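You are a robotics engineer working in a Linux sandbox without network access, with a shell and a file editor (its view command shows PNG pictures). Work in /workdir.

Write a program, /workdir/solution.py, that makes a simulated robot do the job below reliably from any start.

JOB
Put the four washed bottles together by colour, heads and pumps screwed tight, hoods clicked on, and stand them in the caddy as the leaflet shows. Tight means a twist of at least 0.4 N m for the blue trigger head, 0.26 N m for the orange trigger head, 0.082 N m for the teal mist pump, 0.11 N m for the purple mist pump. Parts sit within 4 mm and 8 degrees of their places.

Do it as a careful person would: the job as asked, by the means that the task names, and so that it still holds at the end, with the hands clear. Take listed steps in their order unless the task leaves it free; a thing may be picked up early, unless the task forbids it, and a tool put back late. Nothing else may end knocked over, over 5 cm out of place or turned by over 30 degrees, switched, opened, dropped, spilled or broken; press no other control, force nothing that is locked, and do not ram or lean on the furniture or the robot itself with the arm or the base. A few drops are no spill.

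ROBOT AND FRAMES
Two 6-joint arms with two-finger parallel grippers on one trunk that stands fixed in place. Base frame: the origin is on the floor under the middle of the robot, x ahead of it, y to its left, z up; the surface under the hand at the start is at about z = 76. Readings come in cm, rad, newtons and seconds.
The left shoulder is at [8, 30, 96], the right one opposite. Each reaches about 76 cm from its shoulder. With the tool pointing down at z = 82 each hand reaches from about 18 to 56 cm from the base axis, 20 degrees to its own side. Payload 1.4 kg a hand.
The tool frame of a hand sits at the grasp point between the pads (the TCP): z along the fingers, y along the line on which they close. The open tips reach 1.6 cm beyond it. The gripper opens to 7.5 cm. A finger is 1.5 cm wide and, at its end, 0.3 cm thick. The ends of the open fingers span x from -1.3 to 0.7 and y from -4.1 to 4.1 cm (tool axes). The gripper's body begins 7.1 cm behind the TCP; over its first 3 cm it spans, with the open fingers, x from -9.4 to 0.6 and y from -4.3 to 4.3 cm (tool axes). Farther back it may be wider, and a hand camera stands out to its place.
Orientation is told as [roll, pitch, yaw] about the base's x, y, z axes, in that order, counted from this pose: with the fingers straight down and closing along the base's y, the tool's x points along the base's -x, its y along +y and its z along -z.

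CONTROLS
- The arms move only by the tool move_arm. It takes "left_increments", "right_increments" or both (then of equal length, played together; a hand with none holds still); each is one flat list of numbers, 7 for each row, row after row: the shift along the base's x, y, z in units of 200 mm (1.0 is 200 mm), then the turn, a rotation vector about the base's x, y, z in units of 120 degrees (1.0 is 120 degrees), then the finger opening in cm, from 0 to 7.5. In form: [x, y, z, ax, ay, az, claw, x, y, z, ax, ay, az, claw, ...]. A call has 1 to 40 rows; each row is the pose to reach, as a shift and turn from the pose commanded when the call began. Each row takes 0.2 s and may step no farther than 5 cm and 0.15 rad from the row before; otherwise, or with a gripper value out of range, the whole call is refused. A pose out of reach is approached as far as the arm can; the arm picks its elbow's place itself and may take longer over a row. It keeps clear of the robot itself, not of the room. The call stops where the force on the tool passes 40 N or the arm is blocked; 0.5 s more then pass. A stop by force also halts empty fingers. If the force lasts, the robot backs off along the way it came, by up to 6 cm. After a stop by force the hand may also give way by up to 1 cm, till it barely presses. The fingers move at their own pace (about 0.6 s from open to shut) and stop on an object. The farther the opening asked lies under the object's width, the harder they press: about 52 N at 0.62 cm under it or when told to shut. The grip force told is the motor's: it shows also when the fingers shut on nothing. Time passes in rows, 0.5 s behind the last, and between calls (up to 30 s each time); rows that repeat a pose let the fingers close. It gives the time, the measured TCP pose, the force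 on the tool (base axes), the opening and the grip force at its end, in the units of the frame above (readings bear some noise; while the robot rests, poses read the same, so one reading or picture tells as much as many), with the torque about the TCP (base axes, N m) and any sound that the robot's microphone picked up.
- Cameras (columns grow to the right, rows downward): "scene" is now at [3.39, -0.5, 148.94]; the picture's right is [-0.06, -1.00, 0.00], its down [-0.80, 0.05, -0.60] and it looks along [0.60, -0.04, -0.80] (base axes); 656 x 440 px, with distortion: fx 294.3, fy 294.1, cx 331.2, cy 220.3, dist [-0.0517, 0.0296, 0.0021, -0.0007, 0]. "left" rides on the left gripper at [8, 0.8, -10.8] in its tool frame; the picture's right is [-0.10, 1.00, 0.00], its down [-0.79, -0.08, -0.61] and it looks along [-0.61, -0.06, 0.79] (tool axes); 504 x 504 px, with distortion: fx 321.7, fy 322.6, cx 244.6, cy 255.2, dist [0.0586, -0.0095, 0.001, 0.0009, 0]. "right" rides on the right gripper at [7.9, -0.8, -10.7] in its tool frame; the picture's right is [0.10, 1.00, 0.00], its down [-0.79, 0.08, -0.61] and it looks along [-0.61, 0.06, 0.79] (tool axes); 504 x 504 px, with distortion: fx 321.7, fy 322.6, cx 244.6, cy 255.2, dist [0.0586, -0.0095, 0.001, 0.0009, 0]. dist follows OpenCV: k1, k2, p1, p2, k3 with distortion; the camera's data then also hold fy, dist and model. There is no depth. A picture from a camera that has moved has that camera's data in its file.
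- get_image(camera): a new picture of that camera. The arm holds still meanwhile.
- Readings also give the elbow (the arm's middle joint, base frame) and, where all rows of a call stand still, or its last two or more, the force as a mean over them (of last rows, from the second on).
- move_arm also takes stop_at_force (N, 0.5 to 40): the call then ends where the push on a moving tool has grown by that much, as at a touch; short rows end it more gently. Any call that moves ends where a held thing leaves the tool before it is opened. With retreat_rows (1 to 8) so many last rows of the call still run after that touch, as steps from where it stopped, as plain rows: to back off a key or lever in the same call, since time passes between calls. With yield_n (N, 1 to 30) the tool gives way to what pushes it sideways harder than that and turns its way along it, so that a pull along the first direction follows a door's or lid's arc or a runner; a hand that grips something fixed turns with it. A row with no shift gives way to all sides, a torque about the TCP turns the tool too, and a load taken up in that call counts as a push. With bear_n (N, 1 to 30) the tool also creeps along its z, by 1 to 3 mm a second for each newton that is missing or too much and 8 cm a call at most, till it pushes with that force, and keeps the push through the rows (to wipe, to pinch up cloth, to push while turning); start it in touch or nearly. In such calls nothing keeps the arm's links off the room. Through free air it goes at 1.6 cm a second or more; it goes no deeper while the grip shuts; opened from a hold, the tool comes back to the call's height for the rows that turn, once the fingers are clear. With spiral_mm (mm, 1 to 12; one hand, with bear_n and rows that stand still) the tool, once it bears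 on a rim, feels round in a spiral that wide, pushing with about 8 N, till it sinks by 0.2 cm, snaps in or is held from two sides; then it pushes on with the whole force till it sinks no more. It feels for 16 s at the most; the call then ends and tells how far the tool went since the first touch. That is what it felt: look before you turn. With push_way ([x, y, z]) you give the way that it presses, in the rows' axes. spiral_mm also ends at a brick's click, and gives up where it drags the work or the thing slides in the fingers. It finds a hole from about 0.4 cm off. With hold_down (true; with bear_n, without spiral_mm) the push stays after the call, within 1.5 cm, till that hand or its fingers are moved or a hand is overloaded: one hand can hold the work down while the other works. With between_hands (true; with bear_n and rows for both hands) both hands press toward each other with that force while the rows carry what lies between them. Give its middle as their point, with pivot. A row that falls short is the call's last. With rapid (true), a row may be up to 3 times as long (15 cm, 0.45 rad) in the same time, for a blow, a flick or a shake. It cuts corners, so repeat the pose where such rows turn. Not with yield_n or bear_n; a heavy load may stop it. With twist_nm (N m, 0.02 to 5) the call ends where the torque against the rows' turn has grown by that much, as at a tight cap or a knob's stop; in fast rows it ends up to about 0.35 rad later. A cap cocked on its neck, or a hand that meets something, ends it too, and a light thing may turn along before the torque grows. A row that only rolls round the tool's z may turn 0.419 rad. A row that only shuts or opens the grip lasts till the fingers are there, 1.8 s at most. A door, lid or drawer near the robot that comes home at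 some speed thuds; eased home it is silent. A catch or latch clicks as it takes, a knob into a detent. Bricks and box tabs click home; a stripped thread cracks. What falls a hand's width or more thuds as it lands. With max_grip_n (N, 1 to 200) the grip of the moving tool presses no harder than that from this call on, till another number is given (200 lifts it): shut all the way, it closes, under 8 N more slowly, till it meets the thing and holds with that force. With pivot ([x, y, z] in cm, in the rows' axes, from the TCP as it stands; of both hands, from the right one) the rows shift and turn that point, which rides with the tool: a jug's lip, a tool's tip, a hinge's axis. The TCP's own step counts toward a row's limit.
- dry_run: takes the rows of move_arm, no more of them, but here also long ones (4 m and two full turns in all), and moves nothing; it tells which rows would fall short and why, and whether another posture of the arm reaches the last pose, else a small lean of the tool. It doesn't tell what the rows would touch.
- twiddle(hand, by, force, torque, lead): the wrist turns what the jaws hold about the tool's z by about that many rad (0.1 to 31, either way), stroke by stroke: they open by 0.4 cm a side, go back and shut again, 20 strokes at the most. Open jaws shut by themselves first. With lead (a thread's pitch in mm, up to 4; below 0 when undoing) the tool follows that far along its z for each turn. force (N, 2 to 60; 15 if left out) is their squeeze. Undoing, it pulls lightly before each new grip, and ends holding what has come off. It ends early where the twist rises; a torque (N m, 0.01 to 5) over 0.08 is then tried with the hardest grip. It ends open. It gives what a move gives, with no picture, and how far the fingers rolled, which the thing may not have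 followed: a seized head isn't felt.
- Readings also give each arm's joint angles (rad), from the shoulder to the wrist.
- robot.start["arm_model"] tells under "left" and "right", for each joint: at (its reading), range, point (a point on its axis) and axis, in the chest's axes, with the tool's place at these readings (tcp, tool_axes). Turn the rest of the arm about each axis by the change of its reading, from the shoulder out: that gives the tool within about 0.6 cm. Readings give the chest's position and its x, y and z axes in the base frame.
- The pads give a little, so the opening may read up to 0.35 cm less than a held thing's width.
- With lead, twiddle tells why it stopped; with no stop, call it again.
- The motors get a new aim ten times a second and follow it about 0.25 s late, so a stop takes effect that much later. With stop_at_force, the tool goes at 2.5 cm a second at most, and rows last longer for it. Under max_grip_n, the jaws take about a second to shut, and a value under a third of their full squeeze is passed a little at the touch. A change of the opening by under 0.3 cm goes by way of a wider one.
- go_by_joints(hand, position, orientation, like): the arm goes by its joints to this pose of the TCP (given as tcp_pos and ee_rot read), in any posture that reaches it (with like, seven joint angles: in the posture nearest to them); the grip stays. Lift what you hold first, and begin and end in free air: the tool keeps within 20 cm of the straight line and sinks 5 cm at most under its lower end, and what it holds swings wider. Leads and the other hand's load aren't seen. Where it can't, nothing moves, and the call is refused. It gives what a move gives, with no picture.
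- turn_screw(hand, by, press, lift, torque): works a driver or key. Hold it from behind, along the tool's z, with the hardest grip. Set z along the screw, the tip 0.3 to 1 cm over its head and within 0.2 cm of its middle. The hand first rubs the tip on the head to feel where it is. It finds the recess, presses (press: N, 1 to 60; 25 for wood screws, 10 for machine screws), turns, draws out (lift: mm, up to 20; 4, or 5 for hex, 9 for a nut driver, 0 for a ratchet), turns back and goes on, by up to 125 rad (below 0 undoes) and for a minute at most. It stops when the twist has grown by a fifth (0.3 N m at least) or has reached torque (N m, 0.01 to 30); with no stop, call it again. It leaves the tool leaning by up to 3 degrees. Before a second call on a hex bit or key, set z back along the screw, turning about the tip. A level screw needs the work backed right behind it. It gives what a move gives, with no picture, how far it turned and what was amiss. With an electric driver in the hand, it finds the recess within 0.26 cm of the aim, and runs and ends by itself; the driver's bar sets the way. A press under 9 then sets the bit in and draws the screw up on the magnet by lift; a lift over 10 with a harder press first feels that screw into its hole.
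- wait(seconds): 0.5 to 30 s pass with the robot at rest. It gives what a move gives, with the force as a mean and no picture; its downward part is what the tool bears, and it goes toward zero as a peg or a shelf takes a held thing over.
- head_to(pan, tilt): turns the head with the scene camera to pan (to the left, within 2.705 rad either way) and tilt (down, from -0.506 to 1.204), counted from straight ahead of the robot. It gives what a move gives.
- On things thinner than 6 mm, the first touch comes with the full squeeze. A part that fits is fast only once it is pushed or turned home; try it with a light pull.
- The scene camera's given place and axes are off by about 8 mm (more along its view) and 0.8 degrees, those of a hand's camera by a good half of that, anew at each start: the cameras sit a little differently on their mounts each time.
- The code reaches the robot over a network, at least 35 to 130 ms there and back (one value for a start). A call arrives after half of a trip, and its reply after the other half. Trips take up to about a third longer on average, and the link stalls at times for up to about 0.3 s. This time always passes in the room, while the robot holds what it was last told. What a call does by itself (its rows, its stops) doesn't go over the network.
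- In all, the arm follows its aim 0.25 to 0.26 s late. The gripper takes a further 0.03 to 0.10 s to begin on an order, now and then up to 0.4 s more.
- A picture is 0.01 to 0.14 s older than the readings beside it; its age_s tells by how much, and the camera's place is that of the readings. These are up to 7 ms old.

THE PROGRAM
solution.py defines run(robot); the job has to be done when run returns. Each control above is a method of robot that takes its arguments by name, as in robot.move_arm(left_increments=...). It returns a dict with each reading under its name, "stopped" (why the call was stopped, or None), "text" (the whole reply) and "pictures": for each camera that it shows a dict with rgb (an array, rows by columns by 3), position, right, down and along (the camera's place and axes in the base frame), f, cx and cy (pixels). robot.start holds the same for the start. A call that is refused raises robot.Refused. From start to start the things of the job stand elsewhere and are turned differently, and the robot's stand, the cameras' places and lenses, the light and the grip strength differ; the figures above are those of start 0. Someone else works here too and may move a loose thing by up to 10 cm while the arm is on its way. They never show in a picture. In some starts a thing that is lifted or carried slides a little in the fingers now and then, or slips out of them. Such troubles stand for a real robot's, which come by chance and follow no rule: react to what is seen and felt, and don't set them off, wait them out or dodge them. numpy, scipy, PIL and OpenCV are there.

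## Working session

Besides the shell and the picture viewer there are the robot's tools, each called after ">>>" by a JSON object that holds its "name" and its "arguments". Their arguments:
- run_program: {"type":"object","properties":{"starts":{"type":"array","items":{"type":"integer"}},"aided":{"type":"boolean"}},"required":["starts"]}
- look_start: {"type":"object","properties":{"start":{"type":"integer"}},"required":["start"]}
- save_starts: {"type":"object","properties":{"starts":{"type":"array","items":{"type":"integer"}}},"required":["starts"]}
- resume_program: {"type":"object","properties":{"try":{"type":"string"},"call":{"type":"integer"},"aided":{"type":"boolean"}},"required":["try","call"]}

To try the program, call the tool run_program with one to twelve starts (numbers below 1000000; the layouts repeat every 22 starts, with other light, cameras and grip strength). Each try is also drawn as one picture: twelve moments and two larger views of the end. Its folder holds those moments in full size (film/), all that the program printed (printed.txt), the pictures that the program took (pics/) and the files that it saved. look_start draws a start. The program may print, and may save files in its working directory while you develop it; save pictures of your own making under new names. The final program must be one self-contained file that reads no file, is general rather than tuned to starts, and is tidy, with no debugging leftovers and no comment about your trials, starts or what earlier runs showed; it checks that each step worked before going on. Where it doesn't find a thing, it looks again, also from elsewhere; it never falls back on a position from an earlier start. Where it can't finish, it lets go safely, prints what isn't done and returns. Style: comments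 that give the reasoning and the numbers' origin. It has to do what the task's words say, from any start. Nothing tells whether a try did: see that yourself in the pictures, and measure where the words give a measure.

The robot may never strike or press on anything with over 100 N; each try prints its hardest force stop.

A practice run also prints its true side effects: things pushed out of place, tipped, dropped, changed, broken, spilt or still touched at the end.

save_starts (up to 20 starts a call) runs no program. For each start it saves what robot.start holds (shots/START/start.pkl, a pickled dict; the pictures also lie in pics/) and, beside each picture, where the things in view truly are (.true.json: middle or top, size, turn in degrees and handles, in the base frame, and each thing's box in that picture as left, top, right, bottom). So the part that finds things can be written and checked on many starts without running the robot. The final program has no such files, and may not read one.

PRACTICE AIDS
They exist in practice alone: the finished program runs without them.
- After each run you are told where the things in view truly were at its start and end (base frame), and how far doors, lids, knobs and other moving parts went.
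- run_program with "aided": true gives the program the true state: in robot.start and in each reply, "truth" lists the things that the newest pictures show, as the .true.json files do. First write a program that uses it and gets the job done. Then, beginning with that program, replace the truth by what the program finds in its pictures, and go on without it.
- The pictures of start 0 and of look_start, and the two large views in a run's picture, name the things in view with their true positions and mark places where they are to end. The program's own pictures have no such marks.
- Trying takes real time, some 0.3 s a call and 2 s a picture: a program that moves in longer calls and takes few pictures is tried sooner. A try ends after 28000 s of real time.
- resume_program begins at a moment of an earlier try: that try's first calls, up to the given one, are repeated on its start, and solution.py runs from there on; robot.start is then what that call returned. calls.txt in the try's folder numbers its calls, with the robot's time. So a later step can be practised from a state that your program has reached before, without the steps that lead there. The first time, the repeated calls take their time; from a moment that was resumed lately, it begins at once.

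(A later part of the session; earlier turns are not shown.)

```bash
cd /workdir; diff final_037.py final.py; cp final.py solution.py; cp final.py final_038.py; python -c "import solution; print('ok')"
```

```text
473,474c473,475
< def model(colour, kinds, tight):
<     """The shape of one part, or of a bottle with further parts on it, with its handles."""
---
> def model(colour, kinds, tight, unsure=False):
>     """The shape of one part, or of a bottle with further parts on it, with its handles. A bottle
>     whose thread is unsure is held by its body alone."""
482c483
<                     if len(kinds) == 1 or what in ('body', 'collar', 'shroud')]
---
>                     if len(kinds) == 1 or what == 'body' or what in ('collar', 'shroud') and not unsure]
803a805
>         self.unsure = False  # its pump or head may merely sit on it
812c814
<         return model(self.colour, self.kinds, self.tight)
---
>         return model(self.colour, self.kinds, self.tight, self.unsure)
927c929
<         part.missing, bottle.losses = bottle.missing, 0
---
>         part.missing, bottle.losses, bottle.unsure = bottle.missing, 0, False
1239a1242,1261
> def bones(arm, q):
>     """Points along forearm and hand, and at the hand's camera."""
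>     joints, T = arm.body(q)
>     forearm = np.linspace(joints[..., 1, :], joints[..., 2, :], 6, axis=-2)
>     hand = carry(T, np.vstack([np.linspace(0, WRIST, 5), MOUNT[arm.hand][:3, 3]]))
>     return np.concatenate([forearm, hand], -2)
> 
> 
> def shy_away(cell, arm, around):
>     """The robot keeps its arms farther apart than their shapes need. Of many short moves that are
>     clear, this takes the one that leads most away from the other arm."""
>     ends = arm.posture(nudged(arm.pose, RNG.normal(size=(300, 6)) * np.repeat([3, 0.08], 3), arm.pose[:3, 3]))
>     stages, others = [arm.q + part * (ends - arm.q) for part in (0.2, 0.6, 1)], bones(cell.other(arm), cell.other(arm).q)
>     crowding = sum(np.exp(-norm(bones(arm, q)[:, :, None] - others, axis=3) / 3).sum((1, 2)) for q in stages)
>     least = min(clearance(arm, arm.q[None], *around)[0], 1.2) - 0.1
>     usable = (leeway(ends) > 0.05) & (np.min([clearance(arm, q, *around) for q in stages], 0) > least)
>     if usable.any():
>         cell.follow(arm, densely([arm.q, ends[usable][crowding[usable].argmin()]]), 0.35, stop_at_force=12)
> 
> 
1249,1252c1271,1275
<                 arm.refuge = None
<                 stopped = cell.follow(arm, path, 0.4 if margin < 1 else 0.7 if arm.held else 1)
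<                 if stopped:
<                     raise Blocked(f'the {arm.hand} arm stopped on its way: {stopped}')
---
>                 break
>         if path is not None:
>             arm.refuge = None
>             stopped = cell.follow(arm, path, 0.4 if margin < 1 else 0.7 if arm.held else 1)
>             if not stopped:
1254c1277,1280
<         if clearance(arm, arm.q[None], *around)[0] > 0.5:
---
>             if stopped != 'out of reach' or "meet the robot's body" in cell.reply['text']:
>                 raise Blocked(f'the {arm.hand} arm stopped on its way: {stopped}')
>             shy_away(cell, arm, around)
>         elif clearance(arm, arm.q[None], *around)[0] > 0.5:
1256c1282,1283
<         ease_out(cell, arm, around)
---
>         else:
>             ease_out(cell, arm, around)
1865a1893,1901
> def still_on(cell, thing, evidences):
>     """The likeliest poses for a pump or head on the neck of its bottle, if that lies."""
>     bottle = cell.part(thing.colour, 'body')
>     if thing.kinds[0] not in TUBE or bottle.missing or bottle.pose[2, 2] > 0.5:
>         return []
>     T = turned(bottle.pose @ pose(STARTED[thing.kinds[0]] * UP))
>     return T[np.argsort(-weigh(evidences, thing, T)[0])[:3]]
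> 
> 
1871c1907,1908
<         for guess in candidates(thing, evidences, way, cell.scenery(thing)):
---
>         raised = still_on(cell, thing, evidences) if way[2] is None else []
>         for guess in [*candidates(thing, evidences, way, cell.scenery(thing)), *raised]:
1893a1931,1944
> def search_joined(cell, bottle, evidences):
>     """A bottle that was lost along with its pump or head may have that on, which alters its outline."""
>     closure, hint = cell.part(bottle.colour, CLOSURE[bottle.colour]), bottle.pose
>     if bottle.kinds != ('body',) or not bottle.losses or not closure.missing:
>         return False
>     bottle.kinds += closure.kinds
>     try:
>         found = search(cell, bottle, evidences)
>     finally:
>         bottle.kinds = ('body',)
>     bottle.pose = bottle.pose if found else hint
>     return found
> 
> 
1943c1994
<                     if search(cell, thing, recent):
---
>                     if search(cell, thing, recent) or search_joined(cell, thing, recent):
2104c2155,2156
<             views += filter(None, [look_at(cell, [other], points, 23, views, [thing, base], beside)])
---
>             attempts = (look_at(cell, [other], points, far, views, [thing, base], beside) for far in (23, 33))
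>             views += itertools.islice(filter(None, attempts), 1)
2879a2932,2950
> def fallen_with(cell, closure, bottle):
>     """Whether a bottle lies with the collar still on its neck."""
>     T = inv(bottle.pose) @ closure.pose
>     lies = bottle.pose[2, 2] < 0.5 and not cell.holder(bottle) and not cell.holder(closure)
>     return lies and norm(T[:2, 3]) < 1.3 and abs(T[2, 3] - LOOSE[closure.kinds[0]]) < 1.5 and T[2, 2] > 0.93
> 
> 
> def stand_up(cell, closure, bottle):
>     """Stands up a bottle that has fallen with its pump or head on. Its thread is then started anew."""
>     if closure:
>         nozzle = (inv(bottle.pose) @ closure.pose)[:2, 0]
>         bottle.pose = bottle.pose @ spin(2, np.arctan2(nozzle[1], nozzle[0]))
>         cell.join(bottle, closure)
>         bottle.unsure, bottle.inspected = True, False
>     if cell.holder(bottle) or not bottle.standing:
>         restation(cell, bottle)
>     cell.take_apart(bottle)
> 
> 
2953a3025,3044
> def hangs(cell, arm, bottle, standing, way):
>     """Whether a bottle hangs from its lifted closure or is still at the pose standing. Where it is,
>     it matches under 90 to 100 % of its outline. In deep shade neither place does, so the wrist then
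>     turns back to see it in other light."""
>     closure, totals = arm.held, np.zeros(2)
>     for back in (0, 1.1, 1.1):
>         if back:
>             turn(cell, arm, -way * back)
>         view, supports = cell.hand_view(arm), []
>         see_held(cell, arm, view)
>         for bottle.pose in (closure.pose @ pose(-STARTED[closure.kinds[0]] * UP), standing):
>             level(bottle)
>             cover = without_spin(bottle, spread(0.15, 0.7))
>             supports.append(Fit([view], [(bottle.shape, bottle.pose)], bottle.middle, cover, in_the_way(cell, bottle), 3).support)
>         totals += supports
>         if max(supports) > 0.8:
>             return supports[0] >= supports[1]
>     return totals[0] > totals[1]
> 
> 
2968,2978c3059,3063
<     down, standing = arm.pose, closure.pose @ pose(-LOOSE[kind] * UP)
<     creep(cell, arm, shifted(down, 3 * UP))
<     view, supports = cell.hand_view(arm), []
<     see_held(cell, arm, view)
<     for bottle.pose in (closure.pose @ pose(-STARTED[kind] * UP), standing):
<         level(bottle)
<         cover = without_spin(bottle, spread(0.15, 0.7))
<         supports.append(Fit([view], [(bottle.shape, bottle.pose)], bottle.middle, cover, in_the_way(cell, bottle), 3).support)
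<     if supports[0] < max(supports[1], 0.8):  # a bottle that hangs matches under 90 to 100 % of its outline
<         arm.refuge = shifted(down, (TUBE[kind] + 1.5) * UP)
<         see_resting(cell, arm, bottle, view)
---
>     standing = closure.pose @ pose(-LOOSE[kind] * UP)
>     creep(cell, arm, shifted(arm.pose, 3 * UP))
>     if not hangs(cell, arm, bottle, standing, way):
>         arm.refuge = shifted(arm.pose, (TUBE[kind] - 1.5) * UP)  # where the tube is out of the neck
>         see_resting(cell, arm, bottle, cell.hand_view(arm))
3231a3317,3318
>     if bottle.unsure or closure and fallen_with(cell, closure, bottle):
>         return f'stand the {colour} bottle up', stand_up, closure, bottle
3313a3401,3412
> def leave(cell, arm):
>     """However the work has ended, what a hand still holds is lowered till it rests, and let go."""
>     try:
>         if arm.held:
>             for _ in range(3):  # a call sinks by 8 cm at most
>                 touch_down(cell, arm, 3)
>             let_go(cell, arm)
>         park(cell, arm)
>     except SETBACKS as reason:
>         print(reason)
> 
> 
3321a3421,3422
>     for arm in cell.arms.values():
>         leave(cell, arm)
ok
```

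>>> {"name": "run_program", "arguments": {"starts": [148,150,151,152]}}

```text
start 148: the program ran to its end; ended at 1390 s after 770 calls; force stops 0; side effects: none; picture: runs/038_start148/film.png
truly, at the start (base frame, cm): blue sprayer body middle [55.2, 15.2, 82.4], turned 158.0 degrees; teal mister body middle [31.2, 0.0, 81.0], turned -29.0 degrees; purple mister body middle [56.0, 33.6, 81.0], turned -94.0 degrees; orange sprayer body middle [35.5, 35.4, 82.4], turned 106.0 degrees; blue trigger head middle [50.4, -20.0, 84.7], turned 0.0 degrees; orange trigger head middle [54.5, -33.4, 78.0], turned 9.0 degrees; teal mist pump middle [40.5, -20.0, 82.6], turned -90.0 degrees; purple mist pump middle [40.5, -27.0, 82.6], turned -90.0 degrees; teal spray hood middle [25.5, -15.3, 77.2], turned -75.0 degrees; purple spray hood middle [25.4, -19.8, 77.2], turned 10.0 degrees; left bench drawer middle [44.8, 23.0, 63.3], slid to 0.0 (shut 0.0, open 31.0); right bench drawer middle [44.8, -39.0, 63.3], slid to 0.0 (shut 0.0, open 31.0); bottle caddy middle [44.5, 0.0, 78.4], turned -90.0 degrees; brown work mat middle [42.5, 0.0, 81.3], turned -90.0 degrees; sponge middle [65.0, 53.0, 77.6]; bottle leaflet middle [68.5, -15.0, 89.3], turned -90.0 degrees
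truly, at the end (base frame, cm): blue sprayer body middle [44.5, 10.2, 83.2], turned -144.0 degrees; teal mister body middle [44.5, 2.9, 81.8], turned 89.0 degrees; purple mister body middle [44.6, -2.7, 81.8], turned -30.0 degrees; orange sprayer body middle [44.5, -10.1, 83.2], turned 152.0 degrees; blue trigger head middle [44.5, 10.8, 85.8], turned -90.0 degrees; orange trigger head middle [44.5, -9.5, 85.8], turned -90.0 degrees; teal mist pump middle [44.5, 2.9, 83.3], turned -30.0 degrees; purple mist pump middle [44.6, -2.7, 83.3], turned -83.0 degrees; teal spray hood middle [44.5, 2.9, 87.7], turned 124.0 degrees; purple spray hood middle [44.6, -2.7, 87.7], turned 86.0 degrees; blue gym shorts middle [45.7, 72.9, 79.5], its own corners (two of the hem, then the upper outer ends) [[46.9, 77.2, 76.1], [35.2, 76.5, 76.1], [34.0, 65.6, 76.5], [48.6, 63.1, 76.2]], the middle of its top edge [38.3, 70.3, 76.2], 18% lying open
truly, parts that move: left bench drawer slides from 0 (shut) to 310 (open) mm: 0 at the start, 0 to 0 on the way, 0 at the end; right bench drawer slides from 0 (shut) to 310 (open) mm: 0 at the start, 0 to 0 on the way, 0 at the end; kitchen scale tare button slides from 0 (shut) to 2 (open) mm: -0 at the start, -0 to -0 on the way, -0 at the end
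screw the teal pump on
tighten the teal pump
put the teal hood on
stand the teal bottle in the caddy
screw the purple pump on
tighten the purple pump
put the purple hood on
stand the purple bottle in the caddy
screw the blue head on
screw the blue head on
screw the blue head on
tighten the blue head
stand the blue bottle in the caddy
screw the orange head on
the orange head is not where it was; trying again
screw the orange head on
screw the orange head on
tighten the orange head
stand the orange bottle in the caddy
stand the orange bottle in the caddy
All four bottles stand finished in the caddy.

start 150: the program ran to its end; ended at 1560 s after 814 calls; force stops 0; side effects: none; picture: runs/038_start150/film.png
truly, at the start (base frame, cm): blue sprayer body middle [39.3, 43.9, 78.8], turned 167.0 degrees; teal mister body middle [39.2, 19.8, 81.0], turned 28.0 degrees; purple mister body middle [34.0, 4.8, 81.0], turned 142.0 degrees; orange sprayer body middle [54.4, 27.3, 82.4], turned -32.0 degrees; blue trigger head middle [54.7, -24.1, 79.0], turned -14.0 degrees; orange trigger head middle [45.1, -41.7, 79.0], turned -116.0 degrees; teal mist pump middle [40.5, -25.0, 82.6], turned -90.0 degrees; purple mist pump middle [40.5, -32.0, 82.6], turned -90.0 degrees; teal spray hood middle [29.4, -23.8, 77.8], turned 66.0 degrees; purple spray hood middle [36.0, -27.7, 77.8], turned 104.0 degrees; bottle caddy middle [44.5, -5.0, 78.4], turned -90.0 degrees; brown work mat middle [42.5, -5.0, 81.3], turned -90.0 degrees; left bench drawer middle [44.8, 18.0, 63.3], slid to 0.0 (shut 0.0, open 31.0)
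truly, at the end (base frame, cm): blue sprayer body middle [44.7, 5.3, 83.2], turned -90.0 degrees; teal mister body middle [44.5, -2.3, 81.8], turned -154.0 degrees; purple mister body middle [44.6, -7.8, 81.8], turned -28.0 degrees; orange sprayer body middle [44.5, -15.2, 83.2], turned 19.0 degrees; blue trigger head middle [44.7, 5.9, 85.8], turned -91.0 degrees; orange trigger head middle [44.5, -14.6, 85.8], turned -90.0 degrees; teal mist pump middle [44.5, -2.3, 83.3], turned 57.0 degrees; purple mist pump middle [44.6, -7.8, 83.3], turned -80.0 degrees; teal spray hood middle [44.5, -2.3, 87.7], turned -133.0 degrees; purple spray hood middle [44.6, -7.8, 87.7], turned -78.0 degrees; blue gym shorts middle [45.7, 67.9, 79.5], its own corners (two of the hem, then the upper outer ends) [[46.9, 72.2, 76.1], [35.3, 71.5, 76.1], [34.1, 60.6, 76.5], [48.7, 58.1, 76.2]], the middle of its top edge [38.3, 65.3, 76.2], 18% lying open
truly, parts that move: left bench drawer slides from 0 (shut) to 310 (open) mm: 0 at the start, 0 to 0 on the way, 0 at the end; right bench drawer slides from 0 (shut) to 310 (open) mm: 0 at the start, 0 to 0 on the way, 0 at the end
screw the teal pump on
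tighten the teal pump
put the teal hood on
stand the teal bottle in the caddy
screw the purple pump on
screw the purple pump on
the blue head is not where it was; trying again
screw the purple pump on
screw the purple pump on
tighten the purple pump
put the purple hood on
click the purple hood on
stand the purple bottle in the caddy
screw the blue head on
screw the blue head on
tighten the blue head
stand the blue bottle in the caddy
screw the orange head on
screw the orange head on
tighten the orange head
stand the orange bottle in the caddy
All four bottles stand finished in the caddy.

start 151: the program ran to its end; ended at 1289 s after 754 calls; force stops 0; side effects: none; picture: runs/038_start151/film.png
truly, at the start (base frame, cm): blue sprayer body middle [51.6, 20.4, 82.4], turned 36.0 degrees; teal mister body middle [42.8, 17.7, 81.0], turned 11.0 degrees; purple mister body middle [47.3, 0.2, 81.0], turned 0.0 degrees; orange sprayer body middle [38.8, -5.3, 82.4], turned 48.0 degrees; blue trigger head middle [60.4, -30.0, 84.7], turned 0.0 degrees; orange trigger head middle [56.3, -42.2, 79.0], turned 107.0 degrees; teal mist pump middle [50.5, -30.0, 82.6], turned -90.0 degrees; purple mist pump middle [50.5, -37.0, 82.6], turned -90.0 degrees; teal spray hood middle [43.6, -22.5, 77.8], turned 156.0 degrees; purple spray hood middle [43.8, -32.4, 77.8], turned 38.0 degrees; left bench drawer middle [54.8, 13.0, 63.3], slid to 0.0 (shut 0.0, open 31.0); blue gym shorts middle [55.7, 62.9, 79.5], its own corners (two of the hem, then the upper outer ends) [[56.9, 67.2, 76.1], [45.2, 66.5, 76.1], [44.0, 55.6, 76.5], [58.6, 53.1, 76.2]], the middle of its top edge [48.3, 60.3, 76.2], 18% lying open; right bench drawer middle [54.8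, -49.0, 63.3], slid to 0.0 (shut 0.0, open 31.0); sponge middle [75.0, 43.0, 77.6]; bottle caddy middle [54.5, -10.0, 78.4], turned -90.0 degrees
truly, at the end (base frame, cm): blue sprayer body middle [54.6, 0.1, 83.2], turned 81.0 degrees; teal mister body middle [54.4, -7.1, 81.8], turned 138.0 degrees; purple mister body middle [54.6, -12.9, 81.8], turned -96.0 degrees; orange sprayer body middle [54.5, -20.3, 83.2], turned 67.0 degrees; blue trigger head middle [54.6, 0.7, 85.8], turned -91.0 degrees; orange trigger head middle [54.5, -19.7, 85.8], turned -90.0 degrees; teal mist pump middle [54.4, -7.1, 83.3], turned 13.0 degrees; purple mist pump middle [54.6, -12.9, 83.3], turned -16.0 degrees; teal spray hood middle [54.4, -7.1, 87.7], turned -94.0 degrees; purple spray hood middle [54.6, -12.9, 87.7], turned 177.0 degrees; blue gym shorts middle [55.7, 62.9, 79.5], its own corners (two of the hem, then the upper outer ends) [[56.9, 67.2, 76.1], [45.2, 66.5, 76.1], [44.0, 55.6, 76.5], [58.6, 53.1, 76.2]], the middle of its top edge [48.3, 60.3, 76.2], 18% lying open
truly, parts that move: left bench drawer slides from 0 (shut) to 310 (open) mm: 0 at the start, 0 to 0 on the way, 0 at the end; right bench drawer slides from 0 (shut) to 310 (open) mm: 0 at the start, 0 to 0 on the way, 0 at the end; kitchen scale tare button slides from 0 (shut) to 2 (open) mm: -0 at the start, -0 to -0 on the way, -0 at the end
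screw the teal pump on
tighten the teal pump
put the teal hood on
stand the teal bottle in the caddy
screw the purple pump on
tighten the purple pump
put the purple hood on
stand the purple bottle in the caddy
screw the blue head on
screw the blue head on
screw the blue head on
screw the blue head on
tighten the blue head
stand the blue bottle in the caddy
screw the orange head on
screw the orange head on
tighten the orange head
stand the orange bottle in the caddy
All four bottles stand finished in the caddy.

start 152: the program ran to its end; ended at 1354 s after 781 calls; force stops 0; side effects: none; picture: runs/038_start152/film.png
truly, at the start (base frame, cm): blue sprayer body middle [42.6, 5.6, 82.4], turned -128.0 degrees; teal mister body middle [40.3, 22.2, 81.0], turned 114.0 degrees; purple mister body middle [41.8, 15.7, 81.0], turned -169.0 degrees; orange sprayer body middle [59.5, 23.1, 82.4], turned 173.0 degrees; blue trigger head middle [60.4, -20.0, 84.7], turned 0.0 degrees; orange trigger head middle [39.3, -41.0, 83.1], turned 177.0 degrees; teal mist pump middle [50.5, -20.0, 82.6], turned -90.0 degrees; purple mist pump middle [50.5, -27.0, 82.6], turned -90.0 degrees; teal spray hood middle [38.9, -13.3, 77.8], turned 130.0 degrees; purple spray hood middle [44.5, -30.2, 77.8], turned 73.0 degrees; left bench drawer middle [54.8, 23.0, 63.3], slid to 0.0 (shut 0.0, open 31.0); right bench drawer middle [54.8, -39.0, 63.3], slid to 0.0 (shut 0.0, open 31.0); brown work mat middle [52.5, 0.0, 81.3], turned -90.0 degrees; bottle caddy middle [54.5, 0.0, 78.4], turned -90.0 degrees; bottle leaflet middle [78.5, -15.0, 89.3], turned -90.0 degrees; sponge middle [75.0, 53.0, 77.6]
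truly, at the end (base frame, cm): blue sprayer body middle [54.5, 10.3, 83.2], turned -63.0 degrees; teal mister body middle [54.4, 2.9, 81.8], turned -8.0 degrees; purple mister body middle [54.6, -2.8, 81.8], turned -80.0 degrees; orange sprayer body middle [54.5, -10.2, 83.2], turned -147.0 degrees; blue trigger head middle [54.5, 10.9, 85.8], turned -91.0 degrees; orange trigger head middle [54.5, -9.6, 85.8], turned -88.0 degrees; teal mist pump middle [54.4, 2.9, 83.3], turned -101.0 degrees; purple mist pump middle [54.6, -2.8, 83.3], turned 166.0 degrees; teal spray hood middle [54.4, 2.9, 87.7], turned 155.0 degrees; purple spray hood middle [54.6, -2.8, 87.7], turned 8.0 degrees; blue gym shorts middle [55.7, 72.9, 79.5], its own corners (two of the hem, then the upper outer ends) [[56.9, 77.2, 76.1], [45.2, 76.5, 76.1], [44.0, 65.6, 76.5], [58.6, 63.1, 76.2]], the middle of its top edge [48.3, 70.3, 76.2], 18% lying open
truly, parts that move: left bench drawer slides from 0 (shut) to 310 (open) mm: 0 at the start, 0 to 0 on the way, 0 at the end; right bench drawer slides from 0 (shut) to 310 (open) mm: 0 at the start, 0 to 0 on the way, 0 at the end
screw the teal pump on
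tighten the teal pump
put the teal hood on
stand the teal bottle in the caddy
screw the purple pump on
tighten the purple pump
put the purple hood on
stand the purple bottle in the caddy
screw the blue head on
screw the blue head on
tighten the blue head
stand the blue bottle in the caddy
screw the orange head on
screw the orange head on
tighten the orange head
stand the orange bottle in the caddy
the fingers missed the orange bottle; trying again
stand the orange bottle in the caddy
All four bottles stand finished in the caddy.
```

```bash
cd /workdir; cmp solution.py final_038.py && echo same; grep -nEi "open\(|pickle|imwrite|truth|start [0-9]|run 0|debug|todo|earlier run|np\.load|np\.save" solution.py | head; grep -n "print(" solution.py; python - <<'E'
from PIL import Image
ims=[Image.open(f'runs/038_start{s}/film.png') for s in (148,150,151,152)]
print([i.size for i in ims])
E
ls runs/038_start148 runs/038_start148/film
```

```text
same
2641:        self.thing, span, skin = copy.copy(thing), range(-self.HALF, self.HALF + 1), footprint(thing)
2676:def footprint(thing):
2738:        shape, skin = self.thing.shape, footprint(self.thing)
3184:        print(f'the thread of the {bottle} stops too early')
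3376:                    print(what)
3384:            print(f'{reason}; trying again')
3410:        print(reason)
3420:        print(reason)
3424:    print('Not done: ' + ', '.join(undone) if undone else 'All four bottles stand finished in the caddy.')
[(1280, 1000), (1280, 1000), (1280, 1000), (1280, 1000)]
runs/038_start148:
calls.txt
film
film.png
pics
printed.txt
solution.py

runs/038_start148/film:
00_0s.png
01_58s.png
02_93s.png
03_157s.png
04_223s.png
05_330s.png
06_461s.png
07_695s.png
08_817s.png
09_1007s.png
10_1142s.png
11_1390s.png
```

View /workdir/runs/038_start152/film.png

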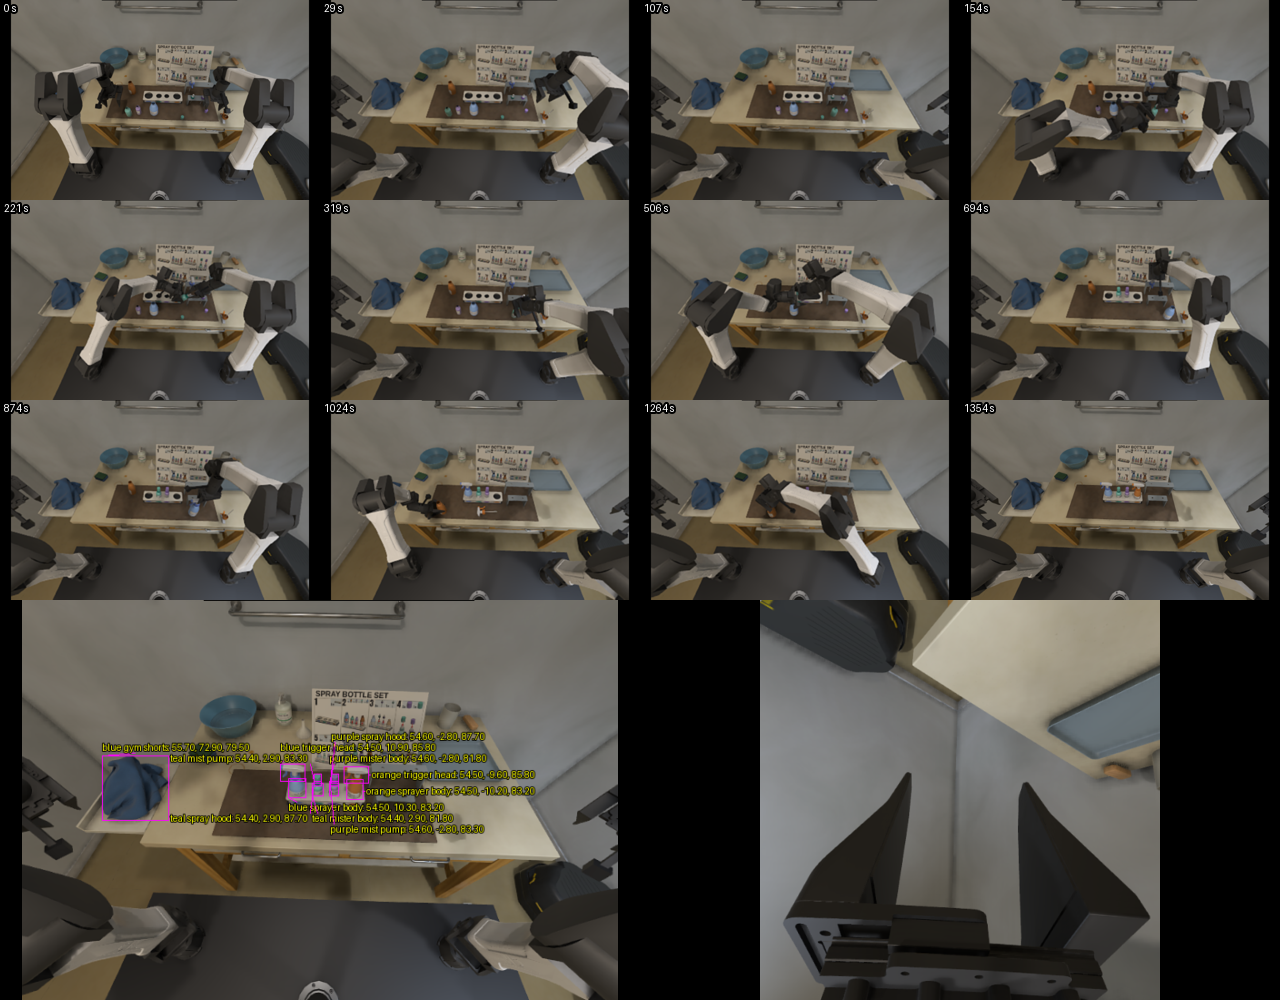

